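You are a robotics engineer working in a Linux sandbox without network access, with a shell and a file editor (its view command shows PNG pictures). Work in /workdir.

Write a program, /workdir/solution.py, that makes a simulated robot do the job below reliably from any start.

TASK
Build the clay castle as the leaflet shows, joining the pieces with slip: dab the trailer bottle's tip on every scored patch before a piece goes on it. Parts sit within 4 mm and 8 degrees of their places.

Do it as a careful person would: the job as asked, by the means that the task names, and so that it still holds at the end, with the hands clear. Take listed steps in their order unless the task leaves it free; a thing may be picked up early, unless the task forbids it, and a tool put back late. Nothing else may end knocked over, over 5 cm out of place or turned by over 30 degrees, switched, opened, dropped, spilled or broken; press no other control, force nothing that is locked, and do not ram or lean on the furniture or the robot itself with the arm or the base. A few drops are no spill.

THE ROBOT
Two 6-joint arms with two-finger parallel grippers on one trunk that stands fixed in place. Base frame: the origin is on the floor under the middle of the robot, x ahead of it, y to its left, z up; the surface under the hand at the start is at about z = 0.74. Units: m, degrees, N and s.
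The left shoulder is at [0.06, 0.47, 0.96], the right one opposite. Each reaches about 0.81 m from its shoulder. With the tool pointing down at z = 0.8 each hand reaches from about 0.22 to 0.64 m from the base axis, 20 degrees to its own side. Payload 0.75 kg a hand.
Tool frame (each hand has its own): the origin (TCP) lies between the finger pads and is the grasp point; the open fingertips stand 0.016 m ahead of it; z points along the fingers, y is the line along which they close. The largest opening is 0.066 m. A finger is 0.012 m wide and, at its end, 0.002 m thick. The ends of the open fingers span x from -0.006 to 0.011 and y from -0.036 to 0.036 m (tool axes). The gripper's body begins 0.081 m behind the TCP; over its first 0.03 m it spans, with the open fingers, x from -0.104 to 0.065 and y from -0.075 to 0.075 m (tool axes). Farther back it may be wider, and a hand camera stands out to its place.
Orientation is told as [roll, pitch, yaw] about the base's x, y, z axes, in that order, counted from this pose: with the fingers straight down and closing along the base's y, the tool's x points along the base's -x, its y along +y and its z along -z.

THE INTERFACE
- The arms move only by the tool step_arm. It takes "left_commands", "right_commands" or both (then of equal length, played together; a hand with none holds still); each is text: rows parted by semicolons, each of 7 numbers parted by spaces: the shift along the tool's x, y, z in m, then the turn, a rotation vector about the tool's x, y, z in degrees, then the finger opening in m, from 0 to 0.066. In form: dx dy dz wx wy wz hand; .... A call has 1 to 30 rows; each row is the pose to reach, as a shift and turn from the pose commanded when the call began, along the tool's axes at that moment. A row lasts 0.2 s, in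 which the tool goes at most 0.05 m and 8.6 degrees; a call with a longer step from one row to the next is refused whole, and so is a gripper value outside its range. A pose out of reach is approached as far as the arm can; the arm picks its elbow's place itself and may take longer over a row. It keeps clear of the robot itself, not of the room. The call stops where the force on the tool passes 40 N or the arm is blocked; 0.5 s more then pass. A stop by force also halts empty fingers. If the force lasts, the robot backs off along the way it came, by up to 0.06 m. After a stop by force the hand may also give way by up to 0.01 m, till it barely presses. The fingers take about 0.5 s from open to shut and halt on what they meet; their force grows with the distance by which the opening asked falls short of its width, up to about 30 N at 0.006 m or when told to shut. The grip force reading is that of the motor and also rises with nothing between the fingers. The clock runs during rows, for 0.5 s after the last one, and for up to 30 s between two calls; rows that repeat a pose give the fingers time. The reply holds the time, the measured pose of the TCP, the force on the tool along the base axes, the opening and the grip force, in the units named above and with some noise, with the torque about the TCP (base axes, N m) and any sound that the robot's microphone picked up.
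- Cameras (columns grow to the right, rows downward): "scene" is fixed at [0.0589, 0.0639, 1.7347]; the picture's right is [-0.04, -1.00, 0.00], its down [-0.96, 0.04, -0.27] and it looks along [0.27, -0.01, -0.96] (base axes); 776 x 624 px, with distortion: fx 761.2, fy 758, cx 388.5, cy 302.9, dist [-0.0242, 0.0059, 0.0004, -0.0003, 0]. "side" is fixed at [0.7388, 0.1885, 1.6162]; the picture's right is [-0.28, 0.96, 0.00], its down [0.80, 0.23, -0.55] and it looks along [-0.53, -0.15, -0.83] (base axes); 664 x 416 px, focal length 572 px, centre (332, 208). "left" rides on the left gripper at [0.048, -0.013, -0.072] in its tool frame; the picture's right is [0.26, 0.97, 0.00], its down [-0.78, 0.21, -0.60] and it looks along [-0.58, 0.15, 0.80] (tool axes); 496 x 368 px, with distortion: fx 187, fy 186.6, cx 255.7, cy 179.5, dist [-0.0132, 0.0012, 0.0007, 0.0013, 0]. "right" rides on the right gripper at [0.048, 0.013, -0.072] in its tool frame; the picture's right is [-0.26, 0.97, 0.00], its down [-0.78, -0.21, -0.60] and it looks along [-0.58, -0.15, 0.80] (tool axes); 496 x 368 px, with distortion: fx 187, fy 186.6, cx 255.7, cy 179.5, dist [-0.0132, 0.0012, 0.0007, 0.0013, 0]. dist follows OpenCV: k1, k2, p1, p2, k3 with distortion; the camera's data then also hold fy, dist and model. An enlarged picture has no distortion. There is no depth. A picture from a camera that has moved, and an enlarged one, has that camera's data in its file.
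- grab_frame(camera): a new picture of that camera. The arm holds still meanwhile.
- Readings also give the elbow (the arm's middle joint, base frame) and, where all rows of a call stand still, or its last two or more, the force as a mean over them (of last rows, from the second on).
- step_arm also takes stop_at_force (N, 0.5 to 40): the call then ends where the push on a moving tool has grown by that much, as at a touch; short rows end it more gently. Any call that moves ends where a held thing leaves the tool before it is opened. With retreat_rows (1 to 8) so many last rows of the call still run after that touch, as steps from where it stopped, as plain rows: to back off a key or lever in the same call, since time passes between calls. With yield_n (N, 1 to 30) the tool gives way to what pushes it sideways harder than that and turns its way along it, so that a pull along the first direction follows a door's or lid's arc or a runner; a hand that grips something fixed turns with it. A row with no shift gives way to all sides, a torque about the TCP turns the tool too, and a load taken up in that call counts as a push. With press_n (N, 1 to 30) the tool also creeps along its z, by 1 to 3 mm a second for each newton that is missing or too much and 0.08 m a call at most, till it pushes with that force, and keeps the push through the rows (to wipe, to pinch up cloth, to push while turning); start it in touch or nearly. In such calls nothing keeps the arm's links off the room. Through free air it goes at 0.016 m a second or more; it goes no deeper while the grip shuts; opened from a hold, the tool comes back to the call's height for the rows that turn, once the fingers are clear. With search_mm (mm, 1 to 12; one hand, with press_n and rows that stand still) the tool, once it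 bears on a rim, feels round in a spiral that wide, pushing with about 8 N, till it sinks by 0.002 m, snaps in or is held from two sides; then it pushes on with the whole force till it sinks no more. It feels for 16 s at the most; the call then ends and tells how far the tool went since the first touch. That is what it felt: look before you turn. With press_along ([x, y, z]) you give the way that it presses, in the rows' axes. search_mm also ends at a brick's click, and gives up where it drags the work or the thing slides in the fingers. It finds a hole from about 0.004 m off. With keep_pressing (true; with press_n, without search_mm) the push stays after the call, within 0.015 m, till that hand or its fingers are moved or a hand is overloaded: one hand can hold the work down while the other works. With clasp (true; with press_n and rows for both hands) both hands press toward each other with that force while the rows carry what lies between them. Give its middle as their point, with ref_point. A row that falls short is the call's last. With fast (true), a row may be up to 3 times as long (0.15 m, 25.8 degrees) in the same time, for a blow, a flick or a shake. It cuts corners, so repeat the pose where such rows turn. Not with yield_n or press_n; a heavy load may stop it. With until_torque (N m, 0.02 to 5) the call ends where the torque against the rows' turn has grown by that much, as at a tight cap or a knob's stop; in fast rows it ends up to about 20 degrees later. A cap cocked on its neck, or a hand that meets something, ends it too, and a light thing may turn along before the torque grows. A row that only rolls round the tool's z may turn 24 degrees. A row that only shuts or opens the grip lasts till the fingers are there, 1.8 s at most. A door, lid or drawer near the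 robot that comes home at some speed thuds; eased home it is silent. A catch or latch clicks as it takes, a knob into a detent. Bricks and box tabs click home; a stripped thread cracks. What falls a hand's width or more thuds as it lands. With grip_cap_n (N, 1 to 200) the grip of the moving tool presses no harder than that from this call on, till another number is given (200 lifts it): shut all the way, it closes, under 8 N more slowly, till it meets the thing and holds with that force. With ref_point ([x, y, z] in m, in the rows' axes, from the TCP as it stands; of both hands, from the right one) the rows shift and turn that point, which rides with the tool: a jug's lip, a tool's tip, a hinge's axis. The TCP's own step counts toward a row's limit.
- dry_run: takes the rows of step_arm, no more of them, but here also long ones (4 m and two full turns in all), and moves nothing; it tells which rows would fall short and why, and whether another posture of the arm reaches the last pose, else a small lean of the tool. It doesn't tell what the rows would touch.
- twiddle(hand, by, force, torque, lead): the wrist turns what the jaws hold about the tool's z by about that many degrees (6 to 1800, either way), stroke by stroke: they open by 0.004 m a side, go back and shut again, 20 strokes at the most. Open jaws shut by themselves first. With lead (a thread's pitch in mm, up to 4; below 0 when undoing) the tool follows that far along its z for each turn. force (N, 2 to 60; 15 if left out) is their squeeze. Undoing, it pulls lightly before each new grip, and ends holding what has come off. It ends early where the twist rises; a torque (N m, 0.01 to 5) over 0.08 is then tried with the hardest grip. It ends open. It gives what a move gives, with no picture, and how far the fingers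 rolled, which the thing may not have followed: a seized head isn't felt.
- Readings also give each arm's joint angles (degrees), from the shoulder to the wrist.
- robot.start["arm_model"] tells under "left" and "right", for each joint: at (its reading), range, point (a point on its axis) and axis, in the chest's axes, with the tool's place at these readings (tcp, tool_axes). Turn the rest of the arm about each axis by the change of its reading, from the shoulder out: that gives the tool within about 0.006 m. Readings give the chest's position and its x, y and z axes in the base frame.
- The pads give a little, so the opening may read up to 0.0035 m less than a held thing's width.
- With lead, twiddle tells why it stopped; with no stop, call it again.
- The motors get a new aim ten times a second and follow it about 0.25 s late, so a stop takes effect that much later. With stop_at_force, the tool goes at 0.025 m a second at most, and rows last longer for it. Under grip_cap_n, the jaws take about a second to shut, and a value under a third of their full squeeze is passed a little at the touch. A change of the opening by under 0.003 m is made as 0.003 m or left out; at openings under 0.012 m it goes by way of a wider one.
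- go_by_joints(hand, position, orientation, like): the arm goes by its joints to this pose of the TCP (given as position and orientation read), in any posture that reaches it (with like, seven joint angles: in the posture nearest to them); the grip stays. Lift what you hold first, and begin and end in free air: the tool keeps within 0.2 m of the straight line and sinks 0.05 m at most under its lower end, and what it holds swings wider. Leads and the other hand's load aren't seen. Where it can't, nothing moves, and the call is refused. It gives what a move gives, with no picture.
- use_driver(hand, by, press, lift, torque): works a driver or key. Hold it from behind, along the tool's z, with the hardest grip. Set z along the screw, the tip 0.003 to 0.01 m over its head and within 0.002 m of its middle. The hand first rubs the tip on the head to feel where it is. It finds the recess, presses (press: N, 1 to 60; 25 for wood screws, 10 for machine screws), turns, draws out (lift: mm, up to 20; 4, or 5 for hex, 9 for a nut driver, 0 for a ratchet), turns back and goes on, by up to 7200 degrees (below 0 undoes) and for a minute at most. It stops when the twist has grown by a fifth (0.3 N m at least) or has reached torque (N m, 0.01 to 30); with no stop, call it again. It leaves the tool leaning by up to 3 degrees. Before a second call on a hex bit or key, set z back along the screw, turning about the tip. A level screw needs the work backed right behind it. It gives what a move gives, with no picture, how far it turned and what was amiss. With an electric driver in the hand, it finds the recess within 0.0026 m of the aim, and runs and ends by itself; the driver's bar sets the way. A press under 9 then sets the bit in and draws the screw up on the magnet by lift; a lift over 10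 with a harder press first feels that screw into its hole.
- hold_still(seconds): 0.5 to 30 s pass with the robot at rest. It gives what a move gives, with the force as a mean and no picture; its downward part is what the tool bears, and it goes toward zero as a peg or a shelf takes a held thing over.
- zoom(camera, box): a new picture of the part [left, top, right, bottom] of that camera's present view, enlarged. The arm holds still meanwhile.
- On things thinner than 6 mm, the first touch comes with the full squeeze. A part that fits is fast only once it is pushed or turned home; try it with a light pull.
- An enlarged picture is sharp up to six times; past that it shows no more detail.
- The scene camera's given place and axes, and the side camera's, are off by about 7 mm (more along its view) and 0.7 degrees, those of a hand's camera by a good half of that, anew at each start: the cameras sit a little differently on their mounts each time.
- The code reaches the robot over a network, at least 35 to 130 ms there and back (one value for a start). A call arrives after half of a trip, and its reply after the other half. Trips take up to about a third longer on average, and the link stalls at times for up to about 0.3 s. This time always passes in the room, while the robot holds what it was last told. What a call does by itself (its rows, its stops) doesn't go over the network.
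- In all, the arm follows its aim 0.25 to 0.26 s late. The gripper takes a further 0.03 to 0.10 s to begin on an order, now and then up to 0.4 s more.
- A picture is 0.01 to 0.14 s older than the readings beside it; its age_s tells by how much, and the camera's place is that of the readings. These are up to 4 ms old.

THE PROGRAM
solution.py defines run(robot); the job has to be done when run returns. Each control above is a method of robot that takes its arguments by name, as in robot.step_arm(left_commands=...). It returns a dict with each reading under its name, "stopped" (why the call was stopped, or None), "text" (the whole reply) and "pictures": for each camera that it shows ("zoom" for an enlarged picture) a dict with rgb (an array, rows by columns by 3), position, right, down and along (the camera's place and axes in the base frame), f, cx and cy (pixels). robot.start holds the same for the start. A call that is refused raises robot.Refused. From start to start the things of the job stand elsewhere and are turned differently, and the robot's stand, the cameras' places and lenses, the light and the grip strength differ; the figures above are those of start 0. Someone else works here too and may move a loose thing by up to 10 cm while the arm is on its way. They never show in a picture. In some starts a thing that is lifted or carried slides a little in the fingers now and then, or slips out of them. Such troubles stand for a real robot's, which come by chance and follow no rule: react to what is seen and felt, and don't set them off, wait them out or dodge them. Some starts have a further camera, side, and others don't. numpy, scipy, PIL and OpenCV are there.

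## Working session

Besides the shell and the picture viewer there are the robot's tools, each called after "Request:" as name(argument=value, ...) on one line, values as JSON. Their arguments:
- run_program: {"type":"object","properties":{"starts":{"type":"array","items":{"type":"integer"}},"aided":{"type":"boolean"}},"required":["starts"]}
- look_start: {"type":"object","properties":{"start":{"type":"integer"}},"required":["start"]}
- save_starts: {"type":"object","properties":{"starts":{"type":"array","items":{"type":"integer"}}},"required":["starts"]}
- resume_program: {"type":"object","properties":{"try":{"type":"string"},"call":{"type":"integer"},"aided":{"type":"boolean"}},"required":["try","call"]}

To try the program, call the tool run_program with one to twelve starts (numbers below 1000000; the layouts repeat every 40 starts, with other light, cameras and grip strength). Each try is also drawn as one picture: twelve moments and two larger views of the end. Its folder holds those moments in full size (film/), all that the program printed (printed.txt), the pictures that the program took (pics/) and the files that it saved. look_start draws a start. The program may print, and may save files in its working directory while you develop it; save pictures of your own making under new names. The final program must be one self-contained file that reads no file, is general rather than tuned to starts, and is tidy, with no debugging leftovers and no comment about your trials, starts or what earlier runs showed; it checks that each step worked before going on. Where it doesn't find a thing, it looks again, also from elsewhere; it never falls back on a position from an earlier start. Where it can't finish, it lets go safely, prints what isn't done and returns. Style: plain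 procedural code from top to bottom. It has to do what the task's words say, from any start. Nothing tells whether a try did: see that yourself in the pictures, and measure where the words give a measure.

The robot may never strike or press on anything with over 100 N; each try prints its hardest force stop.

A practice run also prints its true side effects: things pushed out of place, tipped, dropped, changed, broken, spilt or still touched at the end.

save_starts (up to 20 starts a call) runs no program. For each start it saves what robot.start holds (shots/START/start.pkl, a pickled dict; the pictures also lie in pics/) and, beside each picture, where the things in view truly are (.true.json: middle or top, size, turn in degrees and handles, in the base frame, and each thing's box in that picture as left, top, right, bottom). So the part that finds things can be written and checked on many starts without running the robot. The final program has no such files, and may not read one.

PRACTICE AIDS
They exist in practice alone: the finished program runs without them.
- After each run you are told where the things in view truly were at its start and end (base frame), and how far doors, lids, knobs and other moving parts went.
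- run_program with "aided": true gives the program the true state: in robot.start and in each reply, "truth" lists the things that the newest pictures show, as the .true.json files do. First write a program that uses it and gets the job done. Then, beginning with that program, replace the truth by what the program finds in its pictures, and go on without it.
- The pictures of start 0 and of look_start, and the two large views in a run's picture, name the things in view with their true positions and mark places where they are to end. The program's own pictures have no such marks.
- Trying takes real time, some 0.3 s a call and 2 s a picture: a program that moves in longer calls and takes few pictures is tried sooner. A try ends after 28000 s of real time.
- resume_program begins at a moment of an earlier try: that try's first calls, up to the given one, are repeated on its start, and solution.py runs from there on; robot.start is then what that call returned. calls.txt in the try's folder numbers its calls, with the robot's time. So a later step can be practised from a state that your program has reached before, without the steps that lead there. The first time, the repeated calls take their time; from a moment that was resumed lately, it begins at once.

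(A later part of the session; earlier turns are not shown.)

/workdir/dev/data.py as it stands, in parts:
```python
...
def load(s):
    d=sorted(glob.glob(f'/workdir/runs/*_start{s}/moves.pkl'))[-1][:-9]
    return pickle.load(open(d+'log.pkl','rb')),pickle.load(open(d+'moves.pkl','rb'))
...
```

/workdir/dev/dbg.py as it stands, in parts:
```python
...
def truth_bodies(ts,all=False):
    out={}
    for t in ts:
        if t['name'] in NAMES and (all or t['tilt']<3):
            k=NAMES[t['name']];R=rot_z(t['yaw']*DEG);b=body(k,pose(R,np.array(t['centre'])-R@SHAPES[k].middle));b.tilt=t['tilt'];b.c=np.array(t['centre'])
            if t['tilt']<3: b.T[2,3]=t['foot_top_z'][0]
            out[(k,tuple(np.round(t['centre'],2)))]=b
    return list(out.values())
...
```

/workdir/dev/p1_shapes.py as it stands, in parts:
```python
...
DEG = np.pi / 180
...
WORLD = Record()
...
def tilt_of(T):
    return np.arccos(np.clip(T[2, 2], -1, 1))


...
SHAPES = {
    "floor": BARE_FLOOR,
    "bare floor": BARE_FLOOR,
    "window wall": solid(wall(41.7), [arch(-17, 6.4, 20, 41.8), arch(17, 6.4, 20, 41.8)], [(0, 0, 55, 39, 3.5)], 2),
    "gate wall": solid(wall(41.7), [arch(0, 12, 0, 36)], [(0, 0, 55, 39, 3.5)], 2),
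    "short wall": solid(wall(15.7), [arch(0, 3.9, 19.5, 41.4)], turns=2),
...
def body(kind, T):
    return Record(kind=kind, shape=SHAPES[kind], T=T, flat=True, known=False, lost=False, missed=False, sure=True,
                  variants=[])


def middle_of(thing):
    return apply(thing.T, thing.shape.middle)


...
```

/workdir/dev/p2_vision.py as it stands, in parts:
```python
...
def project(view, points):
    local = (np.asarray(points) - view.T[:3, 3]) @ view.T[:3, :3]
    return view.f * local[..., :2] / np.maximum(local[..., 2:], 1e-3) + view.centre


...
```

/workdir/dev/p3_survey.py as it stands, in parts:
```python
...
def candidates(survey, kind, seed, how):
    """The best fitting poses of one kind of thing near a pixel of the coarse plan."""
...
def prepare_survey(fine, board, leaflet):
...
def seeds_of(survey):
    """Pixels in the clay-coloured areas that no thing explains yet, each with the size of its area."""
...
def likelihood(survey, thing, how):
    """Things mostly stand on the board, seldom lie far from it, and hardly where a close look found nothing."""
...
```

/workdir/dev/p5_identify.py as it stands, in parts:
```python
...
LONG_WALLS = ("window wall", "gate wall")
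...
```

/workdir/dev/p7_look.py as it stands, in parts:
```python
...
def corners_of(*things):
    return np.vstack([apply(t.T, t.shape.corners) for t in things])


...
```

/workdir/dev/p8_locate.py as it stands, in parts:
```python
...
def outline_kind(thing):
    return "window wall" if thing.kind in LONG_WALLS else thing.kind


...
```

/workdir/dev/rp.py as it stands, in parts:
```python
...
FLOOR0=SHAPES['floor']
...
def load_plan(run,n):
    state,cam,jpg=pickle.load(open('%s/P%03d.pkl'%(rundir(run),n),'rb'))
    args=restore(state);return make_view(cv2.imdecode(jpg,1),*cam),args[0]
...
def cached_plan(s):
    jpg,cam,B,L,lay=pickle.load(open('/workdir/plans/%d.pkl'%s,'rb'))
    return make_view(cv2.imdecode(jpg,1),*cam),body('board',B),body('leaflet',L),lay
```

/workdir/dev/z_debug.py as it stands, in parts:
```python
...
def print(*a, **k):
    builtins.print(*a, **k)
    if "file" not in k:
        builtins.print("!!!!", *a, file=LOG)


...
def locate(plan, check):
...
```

View /tmp/a.png

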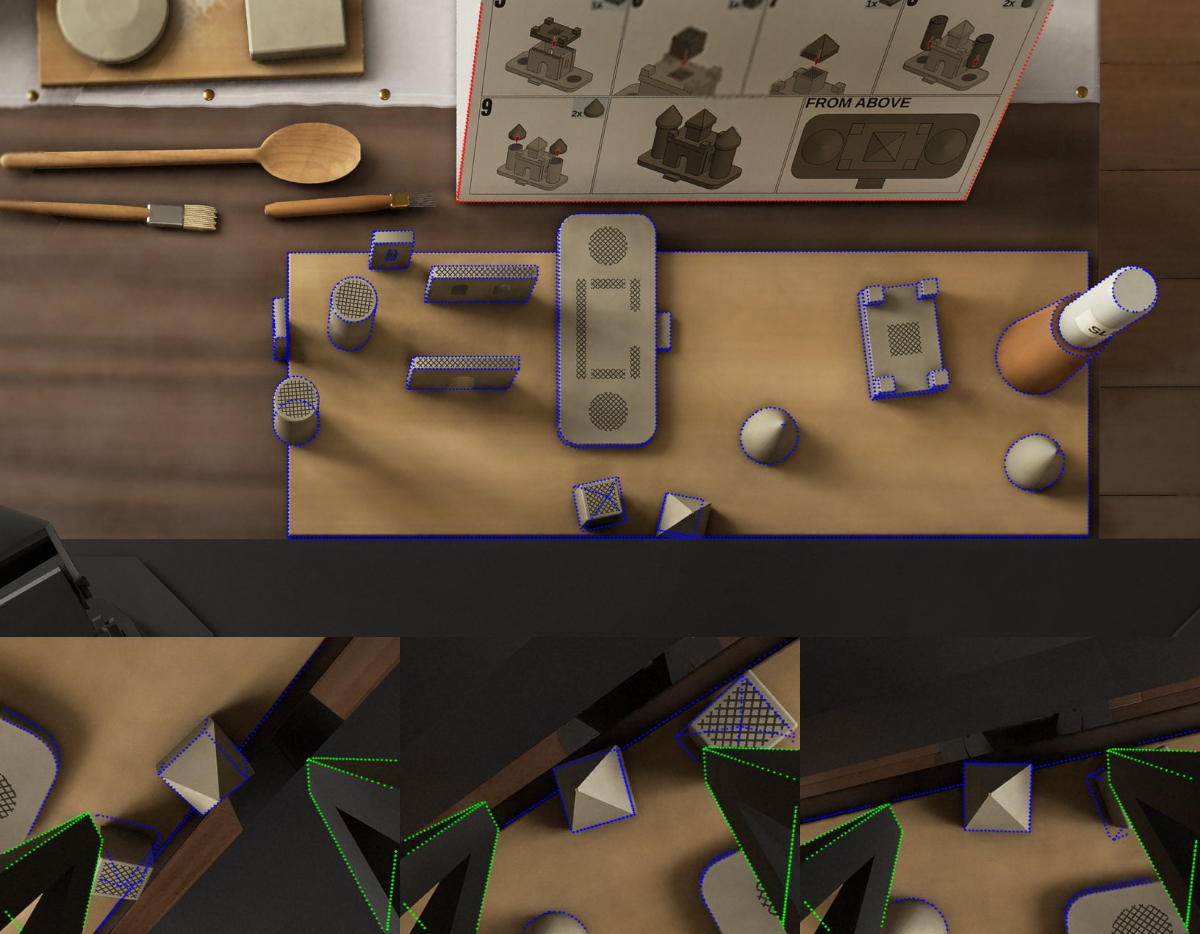

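```bash
cd /workdir/dev; cat p3_survey.py
```

```text
# ---------------------------------------------------------------- the table as the scene camera shows it

FINE, COARSE = 0.6 * MM, 1.2 * MM


def plan_view(eye, low, high, pixel):
    """An empty view from the eye straight down on the rectangle low..high of the board's level."""
    size = np.round((high - low)[::-1] / pixel).astype(int)
    centre = (high - eye[:2])[::-1] / pixel
    return make_view(np.zeros((size[1], size[0], 3), np.uint8), pose([[0, -1, 0], [-1, 0, 0], [0, 0, -1]], eye),
                     (eye[2] - BOARD_Z) / pixel, *centre)


def lens_of(view):
    return np.array([[view.f, 0, view.centre[0]], [0, view.f, view.centre[1]], [0, 0, 1]])


def paint(target, source, like=None):
    """Draw a view into another from the same place; with like, at that picture's exposure."""
    warp = lens_of(target) @ target.T[:3, :3].T @ source.T[:3, :3] @ np.linalg.inv(lens_of(source))
    size = tuple(int(n) for n in target.size)
    rgb = cv2.warpPerspective(source.rgb, warp, size, borderMode=cv2.BORDER_REPLICATE)
    if like is None:
        target.rgb = rgb
        return
    inside = cv2.warpPerspective(np.full(source.rgb.shape[:2], 255, np.uint8), warp, size) == 255
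    x, y, width, height = cv2.boundingRect(inside.astype(np.uint8))
    if width:
        part = np.s_[y:y + height, x:x + width]
        mask = inside[part][..., None]
        wanted, got = (cv2.blur(((image[part] + 1.0) * mask).astype(np.float32), (41, 41)) for image in (like, rgb))
        np.copyto(target.rgb[part], np.clip(rgb[part] * wanted / np.maximum(got, 1e-3), 0, 255), "unsafe", mask)


def find_board(picture):
    """The board's pose, from its outline in the whole scene picture."""
    view = plan_view(picture.T[:3, 3], np.array([0.0, -0.85]), np.array([0.85, 0.75]), 2.5 * MM)
    paint(view, picture)
    maps, best = edge_maps(view, 2), (0, None)
    for yaw in np.arange(-105, -74.9, 1.0) * DEG:
        board = body("board", pose(rot_z(yaw), (0.4, 0, TABLE_Z)))
        _, pixels, normals = edge_points(view, board, 8)
        places = np.array([(x, y, TABLE_Z) for x in np.arange(0.25, 0.6, 0.004) for y in np.arange(-0.3, 0.2, 0.004)])
        shifts = (project(view, places) - project(view, board.T[:3, 3])).astype(np.float32)
        score = look_up(maps, direction_layer(normals), pixels[:, 0] + shifts[:, :1], pixels[:, 1] + shifts[:, 1:])
        ends = np.abs(normals[:, 0]) > 0.7
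        far = ~ends & (pixels[:, 1] < pixels[:, 1].mean())
        score = score[:, ends].mean(1) + 0.8 * score[:, far].mean(1) + 0.4 * score[:, ~ends & ~far].mean(1)
        best = max(best, (score.max(), pose(rot_z(yaw), places[score.argmax()])), key=lambda b: b[0])
    return body("board", best[1])


def tile_boxes(picture, points):
    """Boxes, each a third of the picture wide and high, that cover these points."""
    size = picture.size // 3
    pixels = project(picture, points)
    pixels = pixels[((pixels > 0) & (pixels < picture.size)).all(1)]
    boxes = []
    while len(pixels):
        left = pixels[:, 0].min()
        top = pixels[pixels[:, 0] < left + size[0] - 16, 1].min()
        corner = np.clip(np.array([left, top], int) - 8, 0, picture.size - size)
        boxes.append([int(n) for n in (*corner, *(corner + size))])
        pixels = pixels[~((pixels >= corner) & (pixels <= corner + size)).all(1)]
    return boxes


def silhouette(view, things):
    mask = np.zeros(view.size[::-1], np.uint8)
    for thing in things:
        for part in thing.shape.parts:
            hull = cv2.convexHull(np.round(8 * project(view, apply(thing.T, part.corners))).astype(np.int32))
            cv2.fillConvexPoly(mask, hull, 1, shift=3)
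    return mask


def grown(mask, pixels):
    return cv2.dilate(mask, cv2.getStructuringElement(cv2.MORPH_ELLIPSE, (2 * pixels + 1,) * 2))


def clay_map(view, board):
    """How much each pixel of a plan view has the colour of lit clay rather than that of the board around it
    (0 to 1); the castle's floor is the sample."""
    colours, inside = cv2.GaussianBlur(channels(view), (0, 0), 1.0), silhouette(view, [board]) > 0
    lit = inside & (colours[..., 0] > np.median(colours[inside, 0]) - 0.4)
    clipped, redness = view.rgb[..., 0] > 248, colours[..., 2] - colours[..., 1]  # Glare cuts the wood's red short.
    colours[..., 1] -= clipped * np.maximum(np.median(redness[lit & ~clipped]) - redness, 0)
    clay = np.median(colours[lit & (colours[..., 1] > np.percentile(colours[lit, 1], 94))], 0)
    bright, hue = np.moveaxis(colours - clay, -1, 0)[:2]
    wood = inside & (hue < -0.13)
    around = cv2.GaussianBlur(hue * wood, (0, 0), 9) / (cv2.GaussianBlur(np.float32(wood), (0, 0), 9) + 1e-3)
    least = np.where(grown(np.uint8(wood), 4), np.clip(around + 0.06, -0.34, -0.17), -0.34)
    return (clay_tint(colours, clay) * np.clip((hue - least) / np.maximum(-0.1 - least, 0.1), 0, 1)
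            * np.clip((bright + 1.0) / 0.3, 0, 1))


def off_board(board, point):
    """How far a point lies outside the board's outline (below 0: inside)."""
    return (np.abs(apply(inverse(board.T), point)[:2]) - board.shape.corners.max(0)[:2]).max()


def resting(kind, R, view, pixel, board):
    """The thing turned by R with its middle at this pixel and its lowest corner on the ground."""
    shape = SHAPES[kind]
    drop = -((shape.corners - shape.middle) @ R[2]).min()
    z = drop + (BOARD_Z if off_board(board, onto_level(view, pixel, BOARD_Z + drop)) < 0 else TABLE_Z)
    return body(kind, pose(R, onto_level(view, pixel, z) - R @ shape.middle))


def lying_faces(kind):
    """The turns from upright that lay a thing flat in another way."""
    side, end, over = rot_x(90 * DEG), rot_y(90 * DEG), rot_x(180 * DEG)
    if "wall" in kind:
        return [side, end]
    return {"roof": [over, side], "cone": [rot_x(124 * DEG)], "spire": [rot_x(126 * DEG)]}.get(kind, [side])


def attitudes(kind, how):
    """Turns that cover the ways a thing can be "upright", "lying" flat or "leaning"."""
    shape = SHAPES[kind]
    if how == "upright":
        count = int(2 * np.pi * max(shape.radius, 0.03) / (5 * MM) / shape.turns) if shape.turns else 1
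        return [rot_z(2 * np.pi * k / count / max(shape.turns, 1)) for k in range(count)]
    box = kind not in ("roof", "spire", "cone", "bottle")
    if how == "lying":
        return [rot_z(yaw * DEG) @ R for R in lying_faces(kind) for yaw in range(0, 180 if box else 360, 9)
                if kind != "turret"]
    steepest = 45 if kind == "turret" else 90 if box else 135 if kind in ("spire", "cone") else 180
    tilts = np.arange(15, steepest + 1, 15)
    rolls = {0: [0], 2: [0, 25, 65, 90, 115, 155], 4: [0, 30, 60]}[shape.turns]
    return [rot_z(yaw * DEG) @ rot_x(tilt * DEG) @ rot_z(roll * DEG) for tilt in tilts for roll in rolls
            for yaw in range(0, 180 if box and tilt == 90 else 360, 12)]


def seat_spread(thing, shift_mm, turn_deg):
    """How a thing can be off: along its support if it stands flat, else in any way."""
    if thing.flat:
        return spread([shift_mm, shift_mm, 0.15], [0.15, 0.15, turn_deg])
    return spread([shift_mm] * 3, [turn_deg] * 3)


def candidates(survey, kind, seed, how):
    """The best fitting poses of one kind of thing near a pixel of the coarse plan."""
    coarse, shape = survey.coarse, SHAPES[kind]
    reach = int(0.7 * shape.radius / COARSE) + 4
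    step = 1 if how == "upright" and reach < 40 else 2
    shifts = np.mgrid[-reach:reach + 1:step, -reach:reach + 1:step].reshape(2, -1).T.astype(np.float32)
    shifts = shifts[np.hypot(*shifts.T) <= reach]
    maps, rough, inner = edge_maps(coarse, 2), [], inner_points(shape, 40)
    for R in attitudes(kind, how):
        thing = resting(kind, R, coarse, seed, survey.board)
        _, pixels, normals = edge_points(coarse, thing, max(4, 0.12 * shape.radius / COARSE), plain=True)
        if len(pixels) > 8:
            inside = project(coarse, apply(thing.T, inner)).astype(np.float32)
            score = look_up(maps, direction_layer(normals), pixels[:, 0] + shifts[:, :1],
                            pixels[:, 1] + shifts[:, 1:]).mean(1)
            if "stand" not in kind:
                score += 0.4 * look_up(survey.clay[None], 0, inside[:, 0] + shifts[:, :1],
                                       inside[:, 1] + shifts[:, 1:]).mean(1)
            for _ in range(1 if how == "leaning" else 2):
                rough.append((score.max(), R, seed + shifts[score.argmax()]))
                score[np.hypot(*(shifts - shifts[score.argmax()]).T) < 4] = 0
    found = []
    for _, R, pixel in sorted(rough, key=lambda r: -r[0])[:12 if how == "leaning" else 8 if "wall" in kind else 4]:
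        thing = resting(kind, R, coarse, pixel, survey.board)
        thing.flat = how != "leaning"
        judge(survey, thing, seat_spread(thing, 2.0, 6.0))
        found.append(thing)
    return found


def judge(survey, thing, factor):
    """Fit a thing to the fine plan; score it by its edges and by how well it covers a clay-coloured area."""
    view = cropped(survey.fine, middle_of(thing), thing.shape.radius + 0.02, FINE)
    fit(view, [thing], [freedom([thing], factor)], [PLATFORM], survey.things, step=3)
    mask = silhouette(survey.coarse, [thing])
    x, y, width, height = cv2.boundingRect(mask)
    part = np.s_[max(y - 12, 0):y + height + 12, max(x - 12, 0):x + width + 12]
    mask, clay, rest = mask[part], survey.clay[part], survey.explained[part] == 0
    covered = clay[mask > 0].sum()
    beside = clay[(grown(mask, 8) > grown(mask, 1)) & rest].sum()
    colour = 0.4 * covered / max(mask.sum(), 1) + 0.3 * covered / max(covered + 2 * beside, 1)
    on_table = apply(inverse(survey.board.T), middle_of(thing))[1] > -0.125
    thing.score = on_table * (thing.match * thing.seen / (thing.seen + 8) + (0.6 if "stand" in thing.kind else colour))


def halved(view):
    small = cv2.resize(view.rgb[:view.size[1] // 2 * 2, :view.size[0] // 2 * 2], None, fx=0.5, fy=0.5,
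                       interpolation=cv2.INTER_AREA)
    return make_view(small, view.T, view.f / 2, *((view.centre - 0.5) / 2))


def prepare_survey(fine, board, leaflet):
    coarse = halved(fine)
    worked = body("board", board.T)
    worked.shape = solid([block((-520, 420), (-145, 225), (0, 9))])
    barred = grown(silhouette(coarse, [leaflet]), 2) | (1 - silhouette(coarse, [worked]))
    return Record(fine=fine, coarse=coarse, board=board, clay=clay_map(coarse, board), barred=barred,
                  explained=barred, things=[])


def accept(survey, thing):
    survey.things.append(thing)
    survey.explained = survey.explained | grown(silhouette(survey.coarse, [thing]), 2)


def seeds_of(survey):
    """Pixels in the clay-coloured areas that no thing explains yet, each with the size of its area."""
    mask = ((survey.clay > 0.5) & (survey.explained == 0)).astype(np.uint8)
    count, labels, stats, middles = cv2.connectedComponentsWithStats(cv2.morphologyEx(
        cv2.morphologyEx(mask, cv2.MORPH_CLOSE, np.ones((3, 3), np.uint8)), cv2.MORPH_OPEN, np.ones((4, 4), np.uint8)))
    seeds = []
    for label in range(1, count):
        area = stats[label, cv2.CC_STAT_AREA] * COARSE ** 2
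        if area > 1.6e-4:
            seeds.append((middles[label], area))
            depth = cv2.distanceTransform((labels == label).astype(np.uint8), cv2.DIST_L2, 3)
            for _ in range(min(int(area / 12e-4), 4)):
                cv2.circle(depth, tuple(int(n) for n in seeds[-1][0]), int(max(depth.max(), 0.022 / COARSE)), 0, -1)
                if depth.max() > 3:
                    seeds.append((np.array(cv2.minMaxLoc(depth)[3], float), area))
    return seeds


def likelihood(survey, thing, how):
    """Things mostly stand on the board, seldom lie far from it, and hardly where a close look found nothing."""
    outside = off_board(survey.board, middle_of(thing))
    inland = outside < -0.025
    refuted = sum(0.05 + 0.07 * (kind == thing.kind) for kind, point in WORLD.refuted
                  if np.linalg.norm(point - middle_of(thing)) < 0.03)
    return (0.1 * (how == "upright" and inland) - (how == "leaning") * (0.05 + 0.15 * inland)
            - 3 * max(outside - 0.05, 0) - min(refuted, 0.3))


def detect(survey, missing, seeds=None):
    """Look for the missing kinds: first for clear cases that stand, then in any attitude. Gives the things found."""
    found, missing, tried = [], list(missing), {}
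    for ways, enough in ((["upright"], 1.15), (["upright", "lying"], 1.1), (["upright", "lying", "leaning"], 1.1),
                         (["upright", "lying", "leaning"], 0.85)):
        pool = []
        for (seed, area), kind, how in itertools.product(seeds or seeds_of(survey), sorted(set(missing)), ways):
            if area > 0.2 * SHAPES[kind].radius ** 2 and (how == "upright" or "stand" not in kind and kind != "floor"):
                key = (*seed.astype(int) // 3, kind, how)
                if key not in tried:
                    tried[key] = candidates(survey, kind, seed, how)
                    for thing in tried[key]:
                        thing.score += likelihood(survey, thing, how)
                pool += tried[key]
        claimed = survey.explained > survey.barred
        for thing in sorted(pool, key=lambda t: -t.score - 3 * t.shape.radius):
            mask = silhouette(survey.coarse, [thing])
            if thing.kind not in missing or thing.score < enough or not mask.any() or claimed[mask > 0].mean() > 0.45:
                continue
            claimed |= grown(mask, 2) > 0
            if "leaning" in ways or off_board(survey.board, middle_of(thing)) < -0.015 or thing.score > enough + 0.3:
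                accept(survey, thing)
                missing.remove(thing.kind)
                found.append(thing)
                thing.rivals = [t.T for t in sorted(pool, key=lambda t: -t.score) if t.kind == thing.kind
                                and np.linalg.norm(middle_of(t) - middle_of(thing)) < 0.02][:6]
    return found
```

```bash
cd /workdir/dev; cat p5_identify.py; cat claytest.py; cat rp.py; cat dettest.py
```

```text
# ---------------------------------------------------------------- which piece it is, and which way up

LONG_WALLS = ("window wall", "gate wall")


def give_variants(thing):
    """List what a thing with this outline could be. What stands is taken as the right way up till seen otherwise."""
    turns = [np.eye(3)]
    if "wall" in thing.kind or thing.kind in ("tower", "turret"):
        turns.append(rot_x(np.pi))
    if thing.kind == "turret":
        turns += [turn(angle * DEG) for turn in (rot_x, rot_y) for angle in (90, -90)]
    middle = thing.shape.middle
    kinds = LONG_WALLS[-sum(t.kind in LONG_WALLS for t in WORLD.pieces):] if thing.kind in LONG_WALLS else [thing.kind]
    thing.variants = [Record(kind=kind, turn=pose(R, middle - R @ middle)) for kind in kinds for R in turns]
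    for variant in thing.variants:
        variant.odds = (tilt_of(thing.T @ variant.turn) < 10 * DEG) * (1.0 if thing.kind == "turret" else 2.5)
    choose_variant(thing)


def choose_variant(thing):
    thing.variants.sort(key=lambda v: -v.odds)
    best = thing.variants[0]
    thing.kind, thing.shape, thing.T = best.kind, SHAPES[best.kind], thing.T @ best.turn
    back = inverse(best.turn)
    for variant in thing.variants:
        variant.turn = back @ variant.turn
    thing.known = len(thing.variants) == 1 or best.odds - thing.variants[1].odds > 2


def scoring(view, thing, patch, blockers):
    """How strongly scored a patch looks, point by point (NaN where it is not seen well), and these points."""
    x, y, z, half_x, half_y = patch
    points = apply(thing.T, np.stack(np.meshgrid(x + np.arange(-half_x, half_x, 0.5 * MM),
                                                 y + np.arange(-half_y, half_y, 0.5 * MM), [z]), -1)[:, :, 0])
    pixels = project(view, points).astype(np.float32)
    light = np.log(cv2.remap(view.rgb, pixels, None, cv2.INTER_LINEAR).mean(2).astype(np.float32) + 10)
    strength = np.abs(cv2.GaussianBlur(light, (0, 0), 0.6) - cv2.GaussianBlur(light, (0, 0), 3.5))
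    sight = view.T[:3, 3] - points.mean((0, 1))
    distance = np.linalg.norm(sight)
    unseen = hidden(view.T[:3, 3], points.reshape(-1, 3), without(blockers, thing), 1.0 * MM).reshape(strength.shape)
    unseen |= ((pixels < 2) | (pixels > view.size - 3)).any(2)
    unseen |= sight @ thing.T[:3, 2] < 0.22 * distance or distance / view.f > 0.9 * MM
    return np.where(unseen, np.nan, strength), points


def weigh(view, thing, blockers):
    """Add what this picture says for each variant: scoring where it belongs, and the outlines of the openings."""
    blockers, outlines = without(blockers, thing), []
    sight = view.T[:3, 3] - middle_of(thing)
    distance = np.linalg.norm(sight)
    for variant in thing.variants:
        trial = body(variant.kind, thing.T @ variant.turn)
        trial.known = True
        for patch in trial.shape.scored:
            strength, _ = scoring(view, trial, patch * [1, 1, 1, 0.8, 0.8], blockers)
            if np.isnan(strength).mean() < 0.4:
                variant.odds += np.clip(4.5 * np.log(np.nanmedian(strength) / 0.05 + 1e-6), -3, 3)
        if trial.shape.openings and abs(sight @ trial.T[:3, 1]) > 0.25 * distance:
            points, pixels, normals = edge_points(view, trial, 2.0, (), blockers)
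            local = np.abs(apply(inverse(trial.T), points) - trial.shape.middle)
            inner = (local < trial.shape.corners.max(0) - trial.shape.middle - np.array([3, -1, 3]) * MM).all(1)
            offset, clear = nearest_edges(view, pixels[inner], normals[inner], 2.5) if inner.any() else (0, np.zeros(0))
            on_edge = (np.abs(offset) < 1.5) * np.minimum(clear / 0.6, 1)
            outlines.append((on_edge - 0.45).sum() * 2.0 * distance / view.f / (6 * MM))
    for variant, evidence in zip(thing.variants, outlines):
        variant.odds += max(evidence - max(outlines), -4)
    choose_variant(thing)


def tell_long_walls_apart():
    """One is the gate wall and one the window wall: settle it once their looks differ enough."""
    walls = [t for t in WORLD.pieces if t.kind in LONG_WALLS and not t.lost]
    if len(walls) == 2:
        leads = [np.subtract(*(max([v.odds for v in wall.variants if v.kind == kind], default=-99)
                               for kind in LONG_WALLS)) for wall in walls]
        if abs(leads[0] - leads[1]) > 3.5:
            for wall, kind in zip(walls, LONG_WALLS[::1 if leads[0] > leads[1] else -1]):
                wall.variants = [v for v in wall.variants if v.kind == kind]
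                choose_variant(wall)
exec(open('/workdir/dev/rp.py').read())
old=clay_map
def new(view, board):
    colours, inside = cv2.GaussianBlur(channels(view), (0, 0), 1.0), silhouette(view, [board]) > 0
    lit = inside & (colours[..., 0] > np.median(colours[inside, 0]) - 0.4)
    clipped, excess = view.rgb[..., 0] > 248, colours[..., 1] - colours[..., 2]
    colours[..., 1] -= clipped * np.maximum(excess - np.percentile(excess[lit & ~clipped], 40), 0)
    clay = np.median(colours[lit & (colours[..., 1] > np.percentile(colours[lit, 1], 94))], 0)
    bright, hue = np.moveaxis(colours - clay, -1, 0)[:2]
    wood = inside & (hue < -0.13)
    around = cv2.GaussianBlur(hue * wood, (0, 0), 9) / (cv2.GaussianBlur(np.float32(wood), (0, 0), 9) + 1e-3)
    least = np.where(grown(np.uint8(wood), 4), np.clip(around + 0.06, -0.34, -0.17), -0.34)
    return (clay_tint(colours, clay) * np.clip((hue - least) / np.maximum(-0.1 - least, 0.1), 0, 1)
            * np.clip((bright + 1.0) / 0.3, 0, 1))
rows=[];seen=set()
for f in sorted(glob.glob('/workdir/runs/0[45]*/P001.pkl'),reverse=True):
    run=f.split('/')[3]
    if run[4:] in seen: continue
    seen.add(run[4:])
    try: plan,_=load_plan(run,1)
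    except Exception as e: continue
    v=halved(plan);b=WORLD.board;inside=silhouette(v,[b])>0
    o,n=old(v,b),new(v,b)
    rows.append(((v.rgb[...,0]>248)[inside].mean(),(v.rgb[...,1]>248)[inside].mean(),o[inside].mean(),n[inside].mean(),run,v.rgb[...,::-1],o,n))
rows.sort(key=lambda r:-r[0]);print(len(rows))
for r in rows[:10]: print('%.2f %.2f old %.3f new %.3f %s'%r[:5])
print('area old',np.percentile([r[2] for r in rows],[0,2,10,50,90,100]).round(3),'new',np.percentile([r[3] for r in rows],[0,2,10,50,90,100]).round(3))
g=lambda a:cv2.cvtColor(np.uint8(np.clip(a,0,1)*255),cv2.COLOR_GRAY2BGR)
cv2.imwrite('/tmp/a.png',np.vstack([cv2.resize(np.hstack([x[120:400,100:800] for x in (r[5],g(r[6]),g(r[7]))]),(1260,168),interpolation=cv2.INTER_AREA) for r in rows[:4]]))
exec(open('/workdir/dev/dbg.py').read())
import io
class Rob:
    class Refused(Exception): pass
class U(pickle.Unpickler):
    def persistent_load(s,p):
        return {'robot':lambda:Rob(),'shape':lambda:SHAPES[p[1]],'fixed':lambda:{'platform':PLATFORM,'table':TABLE}[p[1]],'rgb':lambda:None}[p[0]]()
FLOOR0=SHAPES['floor']
def restore(state):
    SHAPES['floor']=FLOOR0
    w,extra=U(io.BytesIO(state)).load();vars(WORLD).clear();vars(WORLD).update(w);SHAPES['floor']=WORLD.floor.shape;return extra
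def rundir(run): return glob.glob('/workdir/runs/%s*'%run)[0] if not os.path.isdir('/workdir/runs/'+run) else '/workdir/runs/'+run
def load_look(run,n):
    state,meta,png,truth=pickle.load(open('%s/L%03d.pkl'%(rundir(run),n),'rb'))
    args=restore(state);pic=dict(meta,rgb=cv2.imdecode(png,1))
    WORLD.robot.zoom=lambda **k:{'pictures':{'zoom':pic}}
    return args,truth
def load_plan(run,n):
    state,cam,jpg=pickle.load(open('%s/P%03d.pkl'%(rundir(run),n),'rb'))
    args=restore(state);return make_view(cv2.imdecode(jpg,1),*cam),args[0]
def tw(A,B):
    t=twist_between(A,B);return '%s%s'%((t[:3]/MM).round(1),(t[3:]/DEG).round(1))
def cached_plan(s):
    jpg,cam,B,L,lay=pickle.load(open('/workdir/plans/%d.pkl'%s,'rb'))
    return make_view(cv2.imdecode(jpg,1),*cam),body('board',B),body('leaflet',L),lay
exec(open('/workdir/dev/rp.py').read())
TA=json.load(open('/workdir/truth_all.json'))
def test(s):
    plan,b,l,lay=cached_plan(s);WORLD.board,WORLD.leaflet,WORLD.refuted,WORLD.arms=b,l,[],[]
    WORLD.things=[body(k,np.eye(4)) for k in ("floor","stand","bottle",*LONG_WALLS,"roof","turret","spire",*2*["short wall","tower","cone"])]
    for t in WORLD.things: t.lost=True
    WORLD.floor,WORLD.stand,WORLD.bottle,*WORLD.pieces=WORLD.things
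    t0=time.time();sc={}
    global accept
    def accept(sv,t): sc[id(t)]=(t.kind,round(float(t.score),2));_acc(sv,t)
    locate(plan,True)
    TB=truth_bodies(TA[str(lay)],True);fl=[t for t in TB if t.kind=='floor'][0]
    off=middle_of(WORLD.floor)-fl.c;off[2]=0;bad=[]
    for t in WORLD.things:
        c=[x for x in TB if outline_kind(x)==outline_kind(t)]
        if not c: continue
        C=corners_of(t);m=(C.min(0)+C.max(0))/2-off;x=min(c,key=lambda x:np.linalg.norm(x.c-m));e=np.linalg.norm(x.c-m)
        if t.lost or e>.009 or (x.tilt>3 and t.flat and t.kind!='turret'): bad.append((t.kind,'LOST' if t.lost else round(e*1000),x.tilt,round(tilt_of(t.T)/DEG)))
    print(s,'%.0fs'%(time.time()-t0),bad,'low',sorted(sc.values(),key=lambda v:v[1])[:2],flush=True)
_acc=accept
if __name__=='__main__':
    from multiprocessing import Pool
    Pool(2).map(test,[int(a) for a in sys.argv[1:]] or sorted(int(f[:-4]) for f in os.listdir('/workdir/plans')),1)
```

```bash
cd /workdir/dev; cat dbg.py | head -30; cat > /tmp/t.py <<'E'
exec(open('/workdir/dev/rp.py').read())
plan,_=load_plan('056_start5040',1)
sv=prepare_survey(plan,WORLD.board,WORLD.leaflet)
for P in ((0.221,0.057,0.762),(0.209,-0.015,0.765),(0.29,0.304,0.783)):
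    seed=min(seeds_of(sv),key=lambda s:np.linalg.norm(s[0]-project(sv.coarse,np.array(P))))
    print(P,seed)
    for kind in ('turret','spire','cone','tower'):
        for how in ('upright','leaning'):
            c=candidates(sv,kind,seed[0],how)
            for t in c: t.lk=likelihood(sv,t,how)
            t=max(c,key=lambda t:t.score+t.lk)
            print(' ',kind,how,'%.2f lk %.2f match %.2f firm %.2f seen %d r %.3f'%(t.score,t.lk,t.match,t.firm,t.seen,t.shape.radius),(middle_of(t)*1000).round())
E
python3 /tmp/t.py; ls /workdir/runs/0[45]*/P001.pkl | wc -l; ls /workdir/plans | wc -l
```

```text
import sys,os,glob,pickle,json,time
sys.path.insert(0,'/workdir');sys.path.insert(0,'/workdir/dev')
for _f in sorted(glob.glob('/workdir/dev/p[0-9a]_*.py')): exec(compile(open(_f).read(),_f,'exec'))
from mont import mont
from data import load
np.set_printoptions(precision=3,suppress=True,linewidth=200)
NAMES={'castle floor':'floor','gate wall':'gate wall','window wall':'window wall','short wall':'short wall','round tower':'tower','cone roof':'cone','battlement roof':'roof','square turret':'turret','pyramid spire':'spire','slip trailer bottle':'bottle','trailer stand':'stand','clay pieces board':'board'}
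def truth_bodies(ts,all=False):
    out={}
    for t in ts:
        if t['name'] in NAMES and (all or t['tilt']<3):
            k=NAMES[t['name']];R=rot_z(t['yaw']*DEG);b=body(k,pose(R,np.array(t['centre'])-R@SHAPES[k].middle));b.tilt=t['tilt'];b.c=np.array(t['centre'])
            if t['tilt']<3: b.T[2,3]=t['foot_top_z'][0]
            out[(k,tuple(np.round(t['centre'],2)))]=b
    return list(out.values())
def draw(view,things,k=2,screens=(),step=3,box=None,gamma=0.8,color=(0,0,255)):
    im=cv2.resize((255*(view.rgb[...,::-1]/255.)**gamma).astype(np.uint8),None,fx=k,fy=k,interpolation=cv2.INTER_CUBIC)
    for t in things:
        for u in edge_points(view,t,step,things,screens)[1]:
            cv2.circle(im,tuple(np.round(((u+.5)*k-.5)*4).astype(int)),3,color,-1,cv2.LINE_AA,2)
    if box: im=im[int(box[1]*k):int(box[3]*k),int(box[0]*k):int(box[2]*k)]
    return im
def mosaic_of(s):
    log=load(s)[0];raw=view_of(log[0]['pic']);board=find_board(raw)
    c=board.T[:2,3];m=plan_view(raw.T[:3,3],c-[0.2,0.42],c+[0.32,0.56],0.6*MM);paint(m,raw);like=m.rgb.copy()
    for e in log:
        if e['tag']=='tile': paint(m,view_of(e['pic']),like)
    allt={}
    for e in log:
        for t in e['truth'] or []: allt[t['name'],tuple(np.round(t['centre'],2))]=t
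(0.221, 0.057, 0.762) (array([407.093, 340.728]), np.float64(0.0010497599999999998))
  turret upright 1.30 lk 0.00 match 0.73 firm 0.45 seen 107 r 0.025 [217.  49. 762.]
  turret leaning 1.54 lk -0.05 match 0.98 firm 0.89 seen 104 r 0.025 [216.  50. 765.]
  spire upright 1.19 lk 0.10 match 0.66 firm 0.56 seen 123 r 0.031 [218.  46. 765.]
  spire leaning 1.10 lk -0.05 match 0.56 firm 0.49 seen 106 r 0.031 [217.  55. 760.]
  cone upright 0.95 lk 0.00 match 0.51 firm 0.39 seen 61 r 0.030 [214.  51. 768.]
  cone leaning 1.08 lk -0.05 match 0.59 firm 0.49 seen 64 r 0.030 [217.  59. 778.]
  tower upright 0.90 lk 0.00 match 0.44 firm 0.35 seen 88 r 0.039 [206.  62. 783.]
  tower leaning 1.11 lk -0.05 match 0.61 firm 0.44 seen 67 r 0.039 [209.  54. 786.]
(0.209, -0.015, 0.765) (array([461.689, 348.08 ]), np.float64(0.0007041599999999999))
  turret upright 1.05 lk 0.00 match 0.63 firm 0.46 seen 62 r 0.025 [205. -14. 762.]
  turret leaning 1.29 lk -0.05 match 0.85 firm 0.64 seen 79 r 0.025 [205. -19. 771.]
  spire upright 1.38 lk 0.00 match 0.98 firm 0.86 seen 88 r 0.031 [205. -23. 765.]
  spire leaning 1.20 lk -0.05 match 0.78 firm 0.55 seen 82 r 0.031 [206. -15. 759.]
  cone upright 0.70 lk 0.00 match 0.29 firm 0.21 seen 48 r 0.030 [205. -19. 768.]
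  cone leaning 1.09 lk -0.05 match 0.71 firm 0.53 seen 49 r 0.030 [207. -12. 777.]
  tower upright 0.71 lk 0.00 match 0.29 firm 0.14 seen 77 r 0.039 [203.  -9. 783.]
  tower leaning 0.91 lk -0.05 match 0.53 firm 0.42 seen 58 r 0.039 [199. -13. 787.]
(0.29, 0.304, 0.783) (array([200.585, 274.897]), np.float64(0.00130176))
  turret upright 1.08 lk 0.00 match 0.56 firm 0.36 seen 109 r 0.025 [295. 299. 762.]
  turret leaning 1.17 lk -0.05 match 0.62 firm 0.56 seen 103 r 0.025 [299. 298. 765.]
  spire upright 1.01 lk 0.00 match 0.46 firm 0.30 seen 139 r 0.031 [305. 296. 765.]
  spire leaning 1.28 lk -0.05 match 0.70 firm 0.58 seen 108 r 0.031 [308. 297. 764.]
  cone upright 0.89 lk 0.00 match 0.36 firm 0.21 seen 82 r 0.030 [300. 294. 768.]
  cone leaning 1.14 lk -0.05 match 0.60 firm 0.47 seen 80 r 0.030 [288. 302. 769.]
  tower upright 1.16 lk 0.00 match 0.62 firm 0.53 seen 111 r 0.039 [286. 296. 783.]
  tower leaning 1.24 lk -0.05 match 0.68 firm 0.50 seen 72 r 0.039 [293. 296. 789.]
84
49
```

```bash
cd /workdir/dev; sed -n '/^def fit/,$p' p2_vision.py
```

```text
def fit(view, things, freedoms, screens=(), others=(), step=4.0, wide=True):
    """Move the camera and things within their freedoms till the things' edges lie on the picture's.

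    screens and others only hide. Each thing gets seen (number of visible edge points) and
    match (the share of them that lie on an edge); each freedom gets its remaining covariance."""
    solids = list(things) + list(others)
    screens = list(screens) + without(view.riders, *things)
    movers = [[view] + view.riders if f.things is None else f.things for f in freedoms]
    origins = [[t.T for t in group] for group in movers]
    spans = np.cumsum([0] + [len(f.z) for f in freedoms])

    def place():
        for f, group, origin in zip(freedoms, movers, origins):
            for thing, T in zip(group, origin):
                thing.T = twisted(T, f.factor @ f.z, f.pivot)

    def gather(chosen):
        found = [edge_points(view, t, step, solids, screens) for t in chosen]
        owner = np.concatenate([np.full(len(p[0]), i) for i, p in enumerate(found)])
        return owner, *(np.vstack(a) for a in zip(*found))

    def flow_of(f, chosen, owner, points):
        moved = [f.things is None or among(t, f.things) for t in chosen]
        sign = -1.0 if f.things is None else 1.0
        return sign * np.array(moved)[owner, None, None] * (pixel_flow(view, points, f.pivot) @ f.factor)

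    for f in freedoms if wide else ():
        chosen = things if f.things is None else f.things
        owner, points, pixels, normals = gather(chosen)
        if len(points) >= 12:
            some = RNG.permutation(len(points))[:300]
            f.z = search(view, pixels[some], normals[some], flow_of(f, chosen, owner[some], points[some]))
            place()
    information = np.eye(spans[-1])
    for reach in (3.0, 2.5, 2.0, 1.5):
        owner, points, pixels, normals = gather(things)
        counts = np.bincount(owner, minlength=len(things))
        on_edge = np.zeros(len(points))
        if len(points) < 8:
            break
        offset, clear = nearest_edges(view, pixels, normals, reach)
        J = np.einsum("ni,nik->nk", normals, np.concatenate([flow_of(f, things, owner, points) for f in freedoms], 2))
        z, change = np.concatenate([f.z for f in freedoms]), np.zeros(spans[-1])
        trust = clear / 0.7 ** 2 / np.sqrt(1 + counts[owner] / 30)
        for _ in range(4):
            weight = trust / (1 + ((offset - J @ change) / (0.4 * reach)) ** 2) ** 2
            information = np.eye(len(z)) + J.T @ (J * weight[:, None])
            change = np.linalg.solve(information, J.T @ (weight * offset) - z)
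        for f, a, b in zip(freedoms, spans, spans[1:]):
            f.z = (z + change)[a:b]
        place()
        on_edge = (np.abs(offset - J @ change) < 1.0) * np.minimum(clear / 0.6, 1)
    covariance = np.linalg.inv(information)
    for f, a, b in zip(freedoms, spans, spans[1:]):
        f.covariance = f.factor @ covariance[a:b, a:b] @ f.factor.T
    for i, thing in enumerate(things):
        own = owner == i
        thing.seen, thing.match = counts[i], on_edge[own].sum() / max(counts[i], 1)
        thing.firm, thing.amiss = firmness(view, points[own], normals[own], on_edge[own])
    return on_edge.mean() if len(on_edge) else 0.0
```

```bash
cd /workdir/dev; cat > dettest2.py <<'E'
exec(open('/workdir/dev/rp.py').read())
TA=json.load(open('/workdir/truth_all.json'))
def test(s):
    if isinstance(s,int):
        plan,b,l,lay=cached_plan(s)
    else:
        try: plan,_=load_plan(s,1)
        except Exception: return
        b,l,lay=WORLD.board,WORLD.leaflet,int(s.split('start')[1])%40
    WORLD.board,WORLD.leaflet,WORLD.refuted,WORLD.arms=b,l,[],[]
    SHAPES['floor']=FLOOR0
    WORLD.things=[body(k,np.eye(4)) for k in ("floor","stand","bottle",*LONG_WALLS,"roof","turret","spire",*2*["short wall","tower","cone"])]
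    for t in WORLD.things: t.lost=True
    WORLD.floor,WORLD.stand,WORLD.bottle,*WORLD.pieces=WORLD.things
    t0=time.process_time()
    locate(plan,True)
    TB=truth_bodies(TA[str(lay)],True);fl=[t for t in TB if t.kind=='floor'][0]
    off=middle_of(WORLD.floor)-fl.c;off[2]=0;bad=[];soft=0
    for t in WORLD.things:
        c=[x for x in TB if outline_kind(x)==outline_kind(t)]
        if not c: continue
        C=corners_of(t);m=(C.min(0)+C.max(0))/2-off;x=min(c,key=lambda x:np.linalg.norm(x.c-m));e=np.linalg.norm(x.c-m)
        if t.lost or e>.012 or (x.tilt>3 and t.sure and t.kind!='turret'): bad.append((t.kind,'LOST' if t.lost else round(e*1000),x.tilt,round(tilt_of(t.T)/DEG),'SURE'*bool(t.sure and not t.lost)))
        elif x.tilt<3 and not t.flat and tilt_of(t.T)>.2 and t.kind!='turret': soft+=1
    print(s,lay,'%.0fs'%(time.process_time()-t0),'soft',soft,bad or '',flush=True)
if __name__=='__main__':
    from multiprocessing import Pool
    runs={}
    for f in sorted(glob.glob('/workdir/runs/0[4-9]*/P001.pkl')): runs[f.split('/')[3][4:]]=f.split('/')[3]
    jobs=[int(a) if a.isdigit() else a for a in sys.argv[1:]] or sorted(runs.values())+sorted(int(f[:-4]) for f in os.listdir('/workdir/plans'))
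    Pool(2).map(test,jobs,1)
E
OMP_NUM_THREADS=1 OPENBLAS_NUM_THREADS=1 timeout 575 python3 dettest2.py > /tmp/det0.txt 2>&1; wc -l /tmp/det0.txt; grep "\[" /tmp/det0.txt
```

```text
44 /tmp/det0.txt
040_start108 28 33s soft 0 [('short wall', 23, 90, 55, '')]
040_start109 29 27s soft 0 [('short wall', 17, 0, 23, '')]
040_start72 32 21s soft 0 [('short wall', 14, 92, 90, '')]
040_start80 0 28s soft 0 [('short wall', 18, 0, 25, '')]
041_start112 32 26s soft 0 [('short wall', 16, 92, 91, '')]
041_start120 0 27s soft 0 [('tower', 23, 0, 24, '')]
041_start74 34 25s soft 0 [('tower', 13, 0, 15, '')]
```

```bash
cd /workdir/dev; cat > /tmp/t.py <<'E'
exec(open('/workdir/dev/rp.py').read())
out=[]
for run in ('056_start5040','054_start4041','056_start5059','056_start5064'):
    plan,_=load_plan(run,1)
    light=np.log(plan.rgb.mean(2).astype(np.float32)+10)
    lines=cv2.morphologyEx(cv2.GaussianBlur(light,(0,0),0.6),cv2.MORPH_BLACKHAT,np.ones((5,5),np.uint8))
    s=np.abs(cv2.GaussianBlur(light,(0,0),0.6)-cv2.GaussianBlur(light,(0,0),2.0))
    h=cv2.medianBlur(np.uint8(np.clip(s*1000,0,255)),13)
    h2=cv2.GaussianBlur(np.float32(lines>0.1),(0,0),3)
    g=lambda a:cv2.cvtColor(np.uint8(np.clip(a,0,255)),cv2.COLOR_GRAY2BGR)
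    r=np.s_[260:760,300:1150]
    out.append(cv2.resize(np.hstack([plan.rgb[...,::-1][r],g(h*4.)[r],g(h2*500)[r]]),(1275,250),interpolation=cv2.INTER_AREA))
cv2.imwrite('/tmp/a.png',np.vstack(out))
E
python3 /tmp/t.py; sed -n '/^def edge_maps/,/^def look_up/p' p2_vision.py
```

```text
def edge_maps(view, blur):
    """For eight directions of the normal, how surely an edge passes near each pixel (0 to 1)."""
    if 0 not in view.maps:
        gx = cv2.Sobel(channels(view), -1, 1, 0, scale=1 / 8)
        gy = cv2.Sobel(channels(view), -1, 0, 1, scale=1 / 8)
        a, b, total = (cv2.GaussianBlur(m.sum(2), (0, 0), 0.8) for m in (gx * gx - gy * gy, 2 * gx * gy,
                                                                       gx * gx + gy * gy))
        noise = 0.03 ** 2 + cv2.GaussianBlur(total, (0, 0), 3.0)
        view.maps[0] = [np.maximum(a * np.float32(np.cos(t)) + b * np.float32(np.sin(t)) - 0.5 * total, 0)
                        * 2 / (total + 0.6 * noise) for t in np.arange(8) * np.pi / 4]
    if blur not in view.maps:
        disc = cv2.getStructuringElement(cv2.MORPH_ELLIPSE, (2 * int(blur / 2) + 1,) * 2)
        maps = np.array([cv2.GaussianBlur(cv2.dilate(m, disc), (0, 0), blur / 2) for m in view.maps[0]])
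        maps[:, [0, -1]] = maps[:, :, [0, -1]] = 0.1
        view.maps[blur] = maps
    return view.maps[blur]


def look_up(maps, layer, x, y):
```

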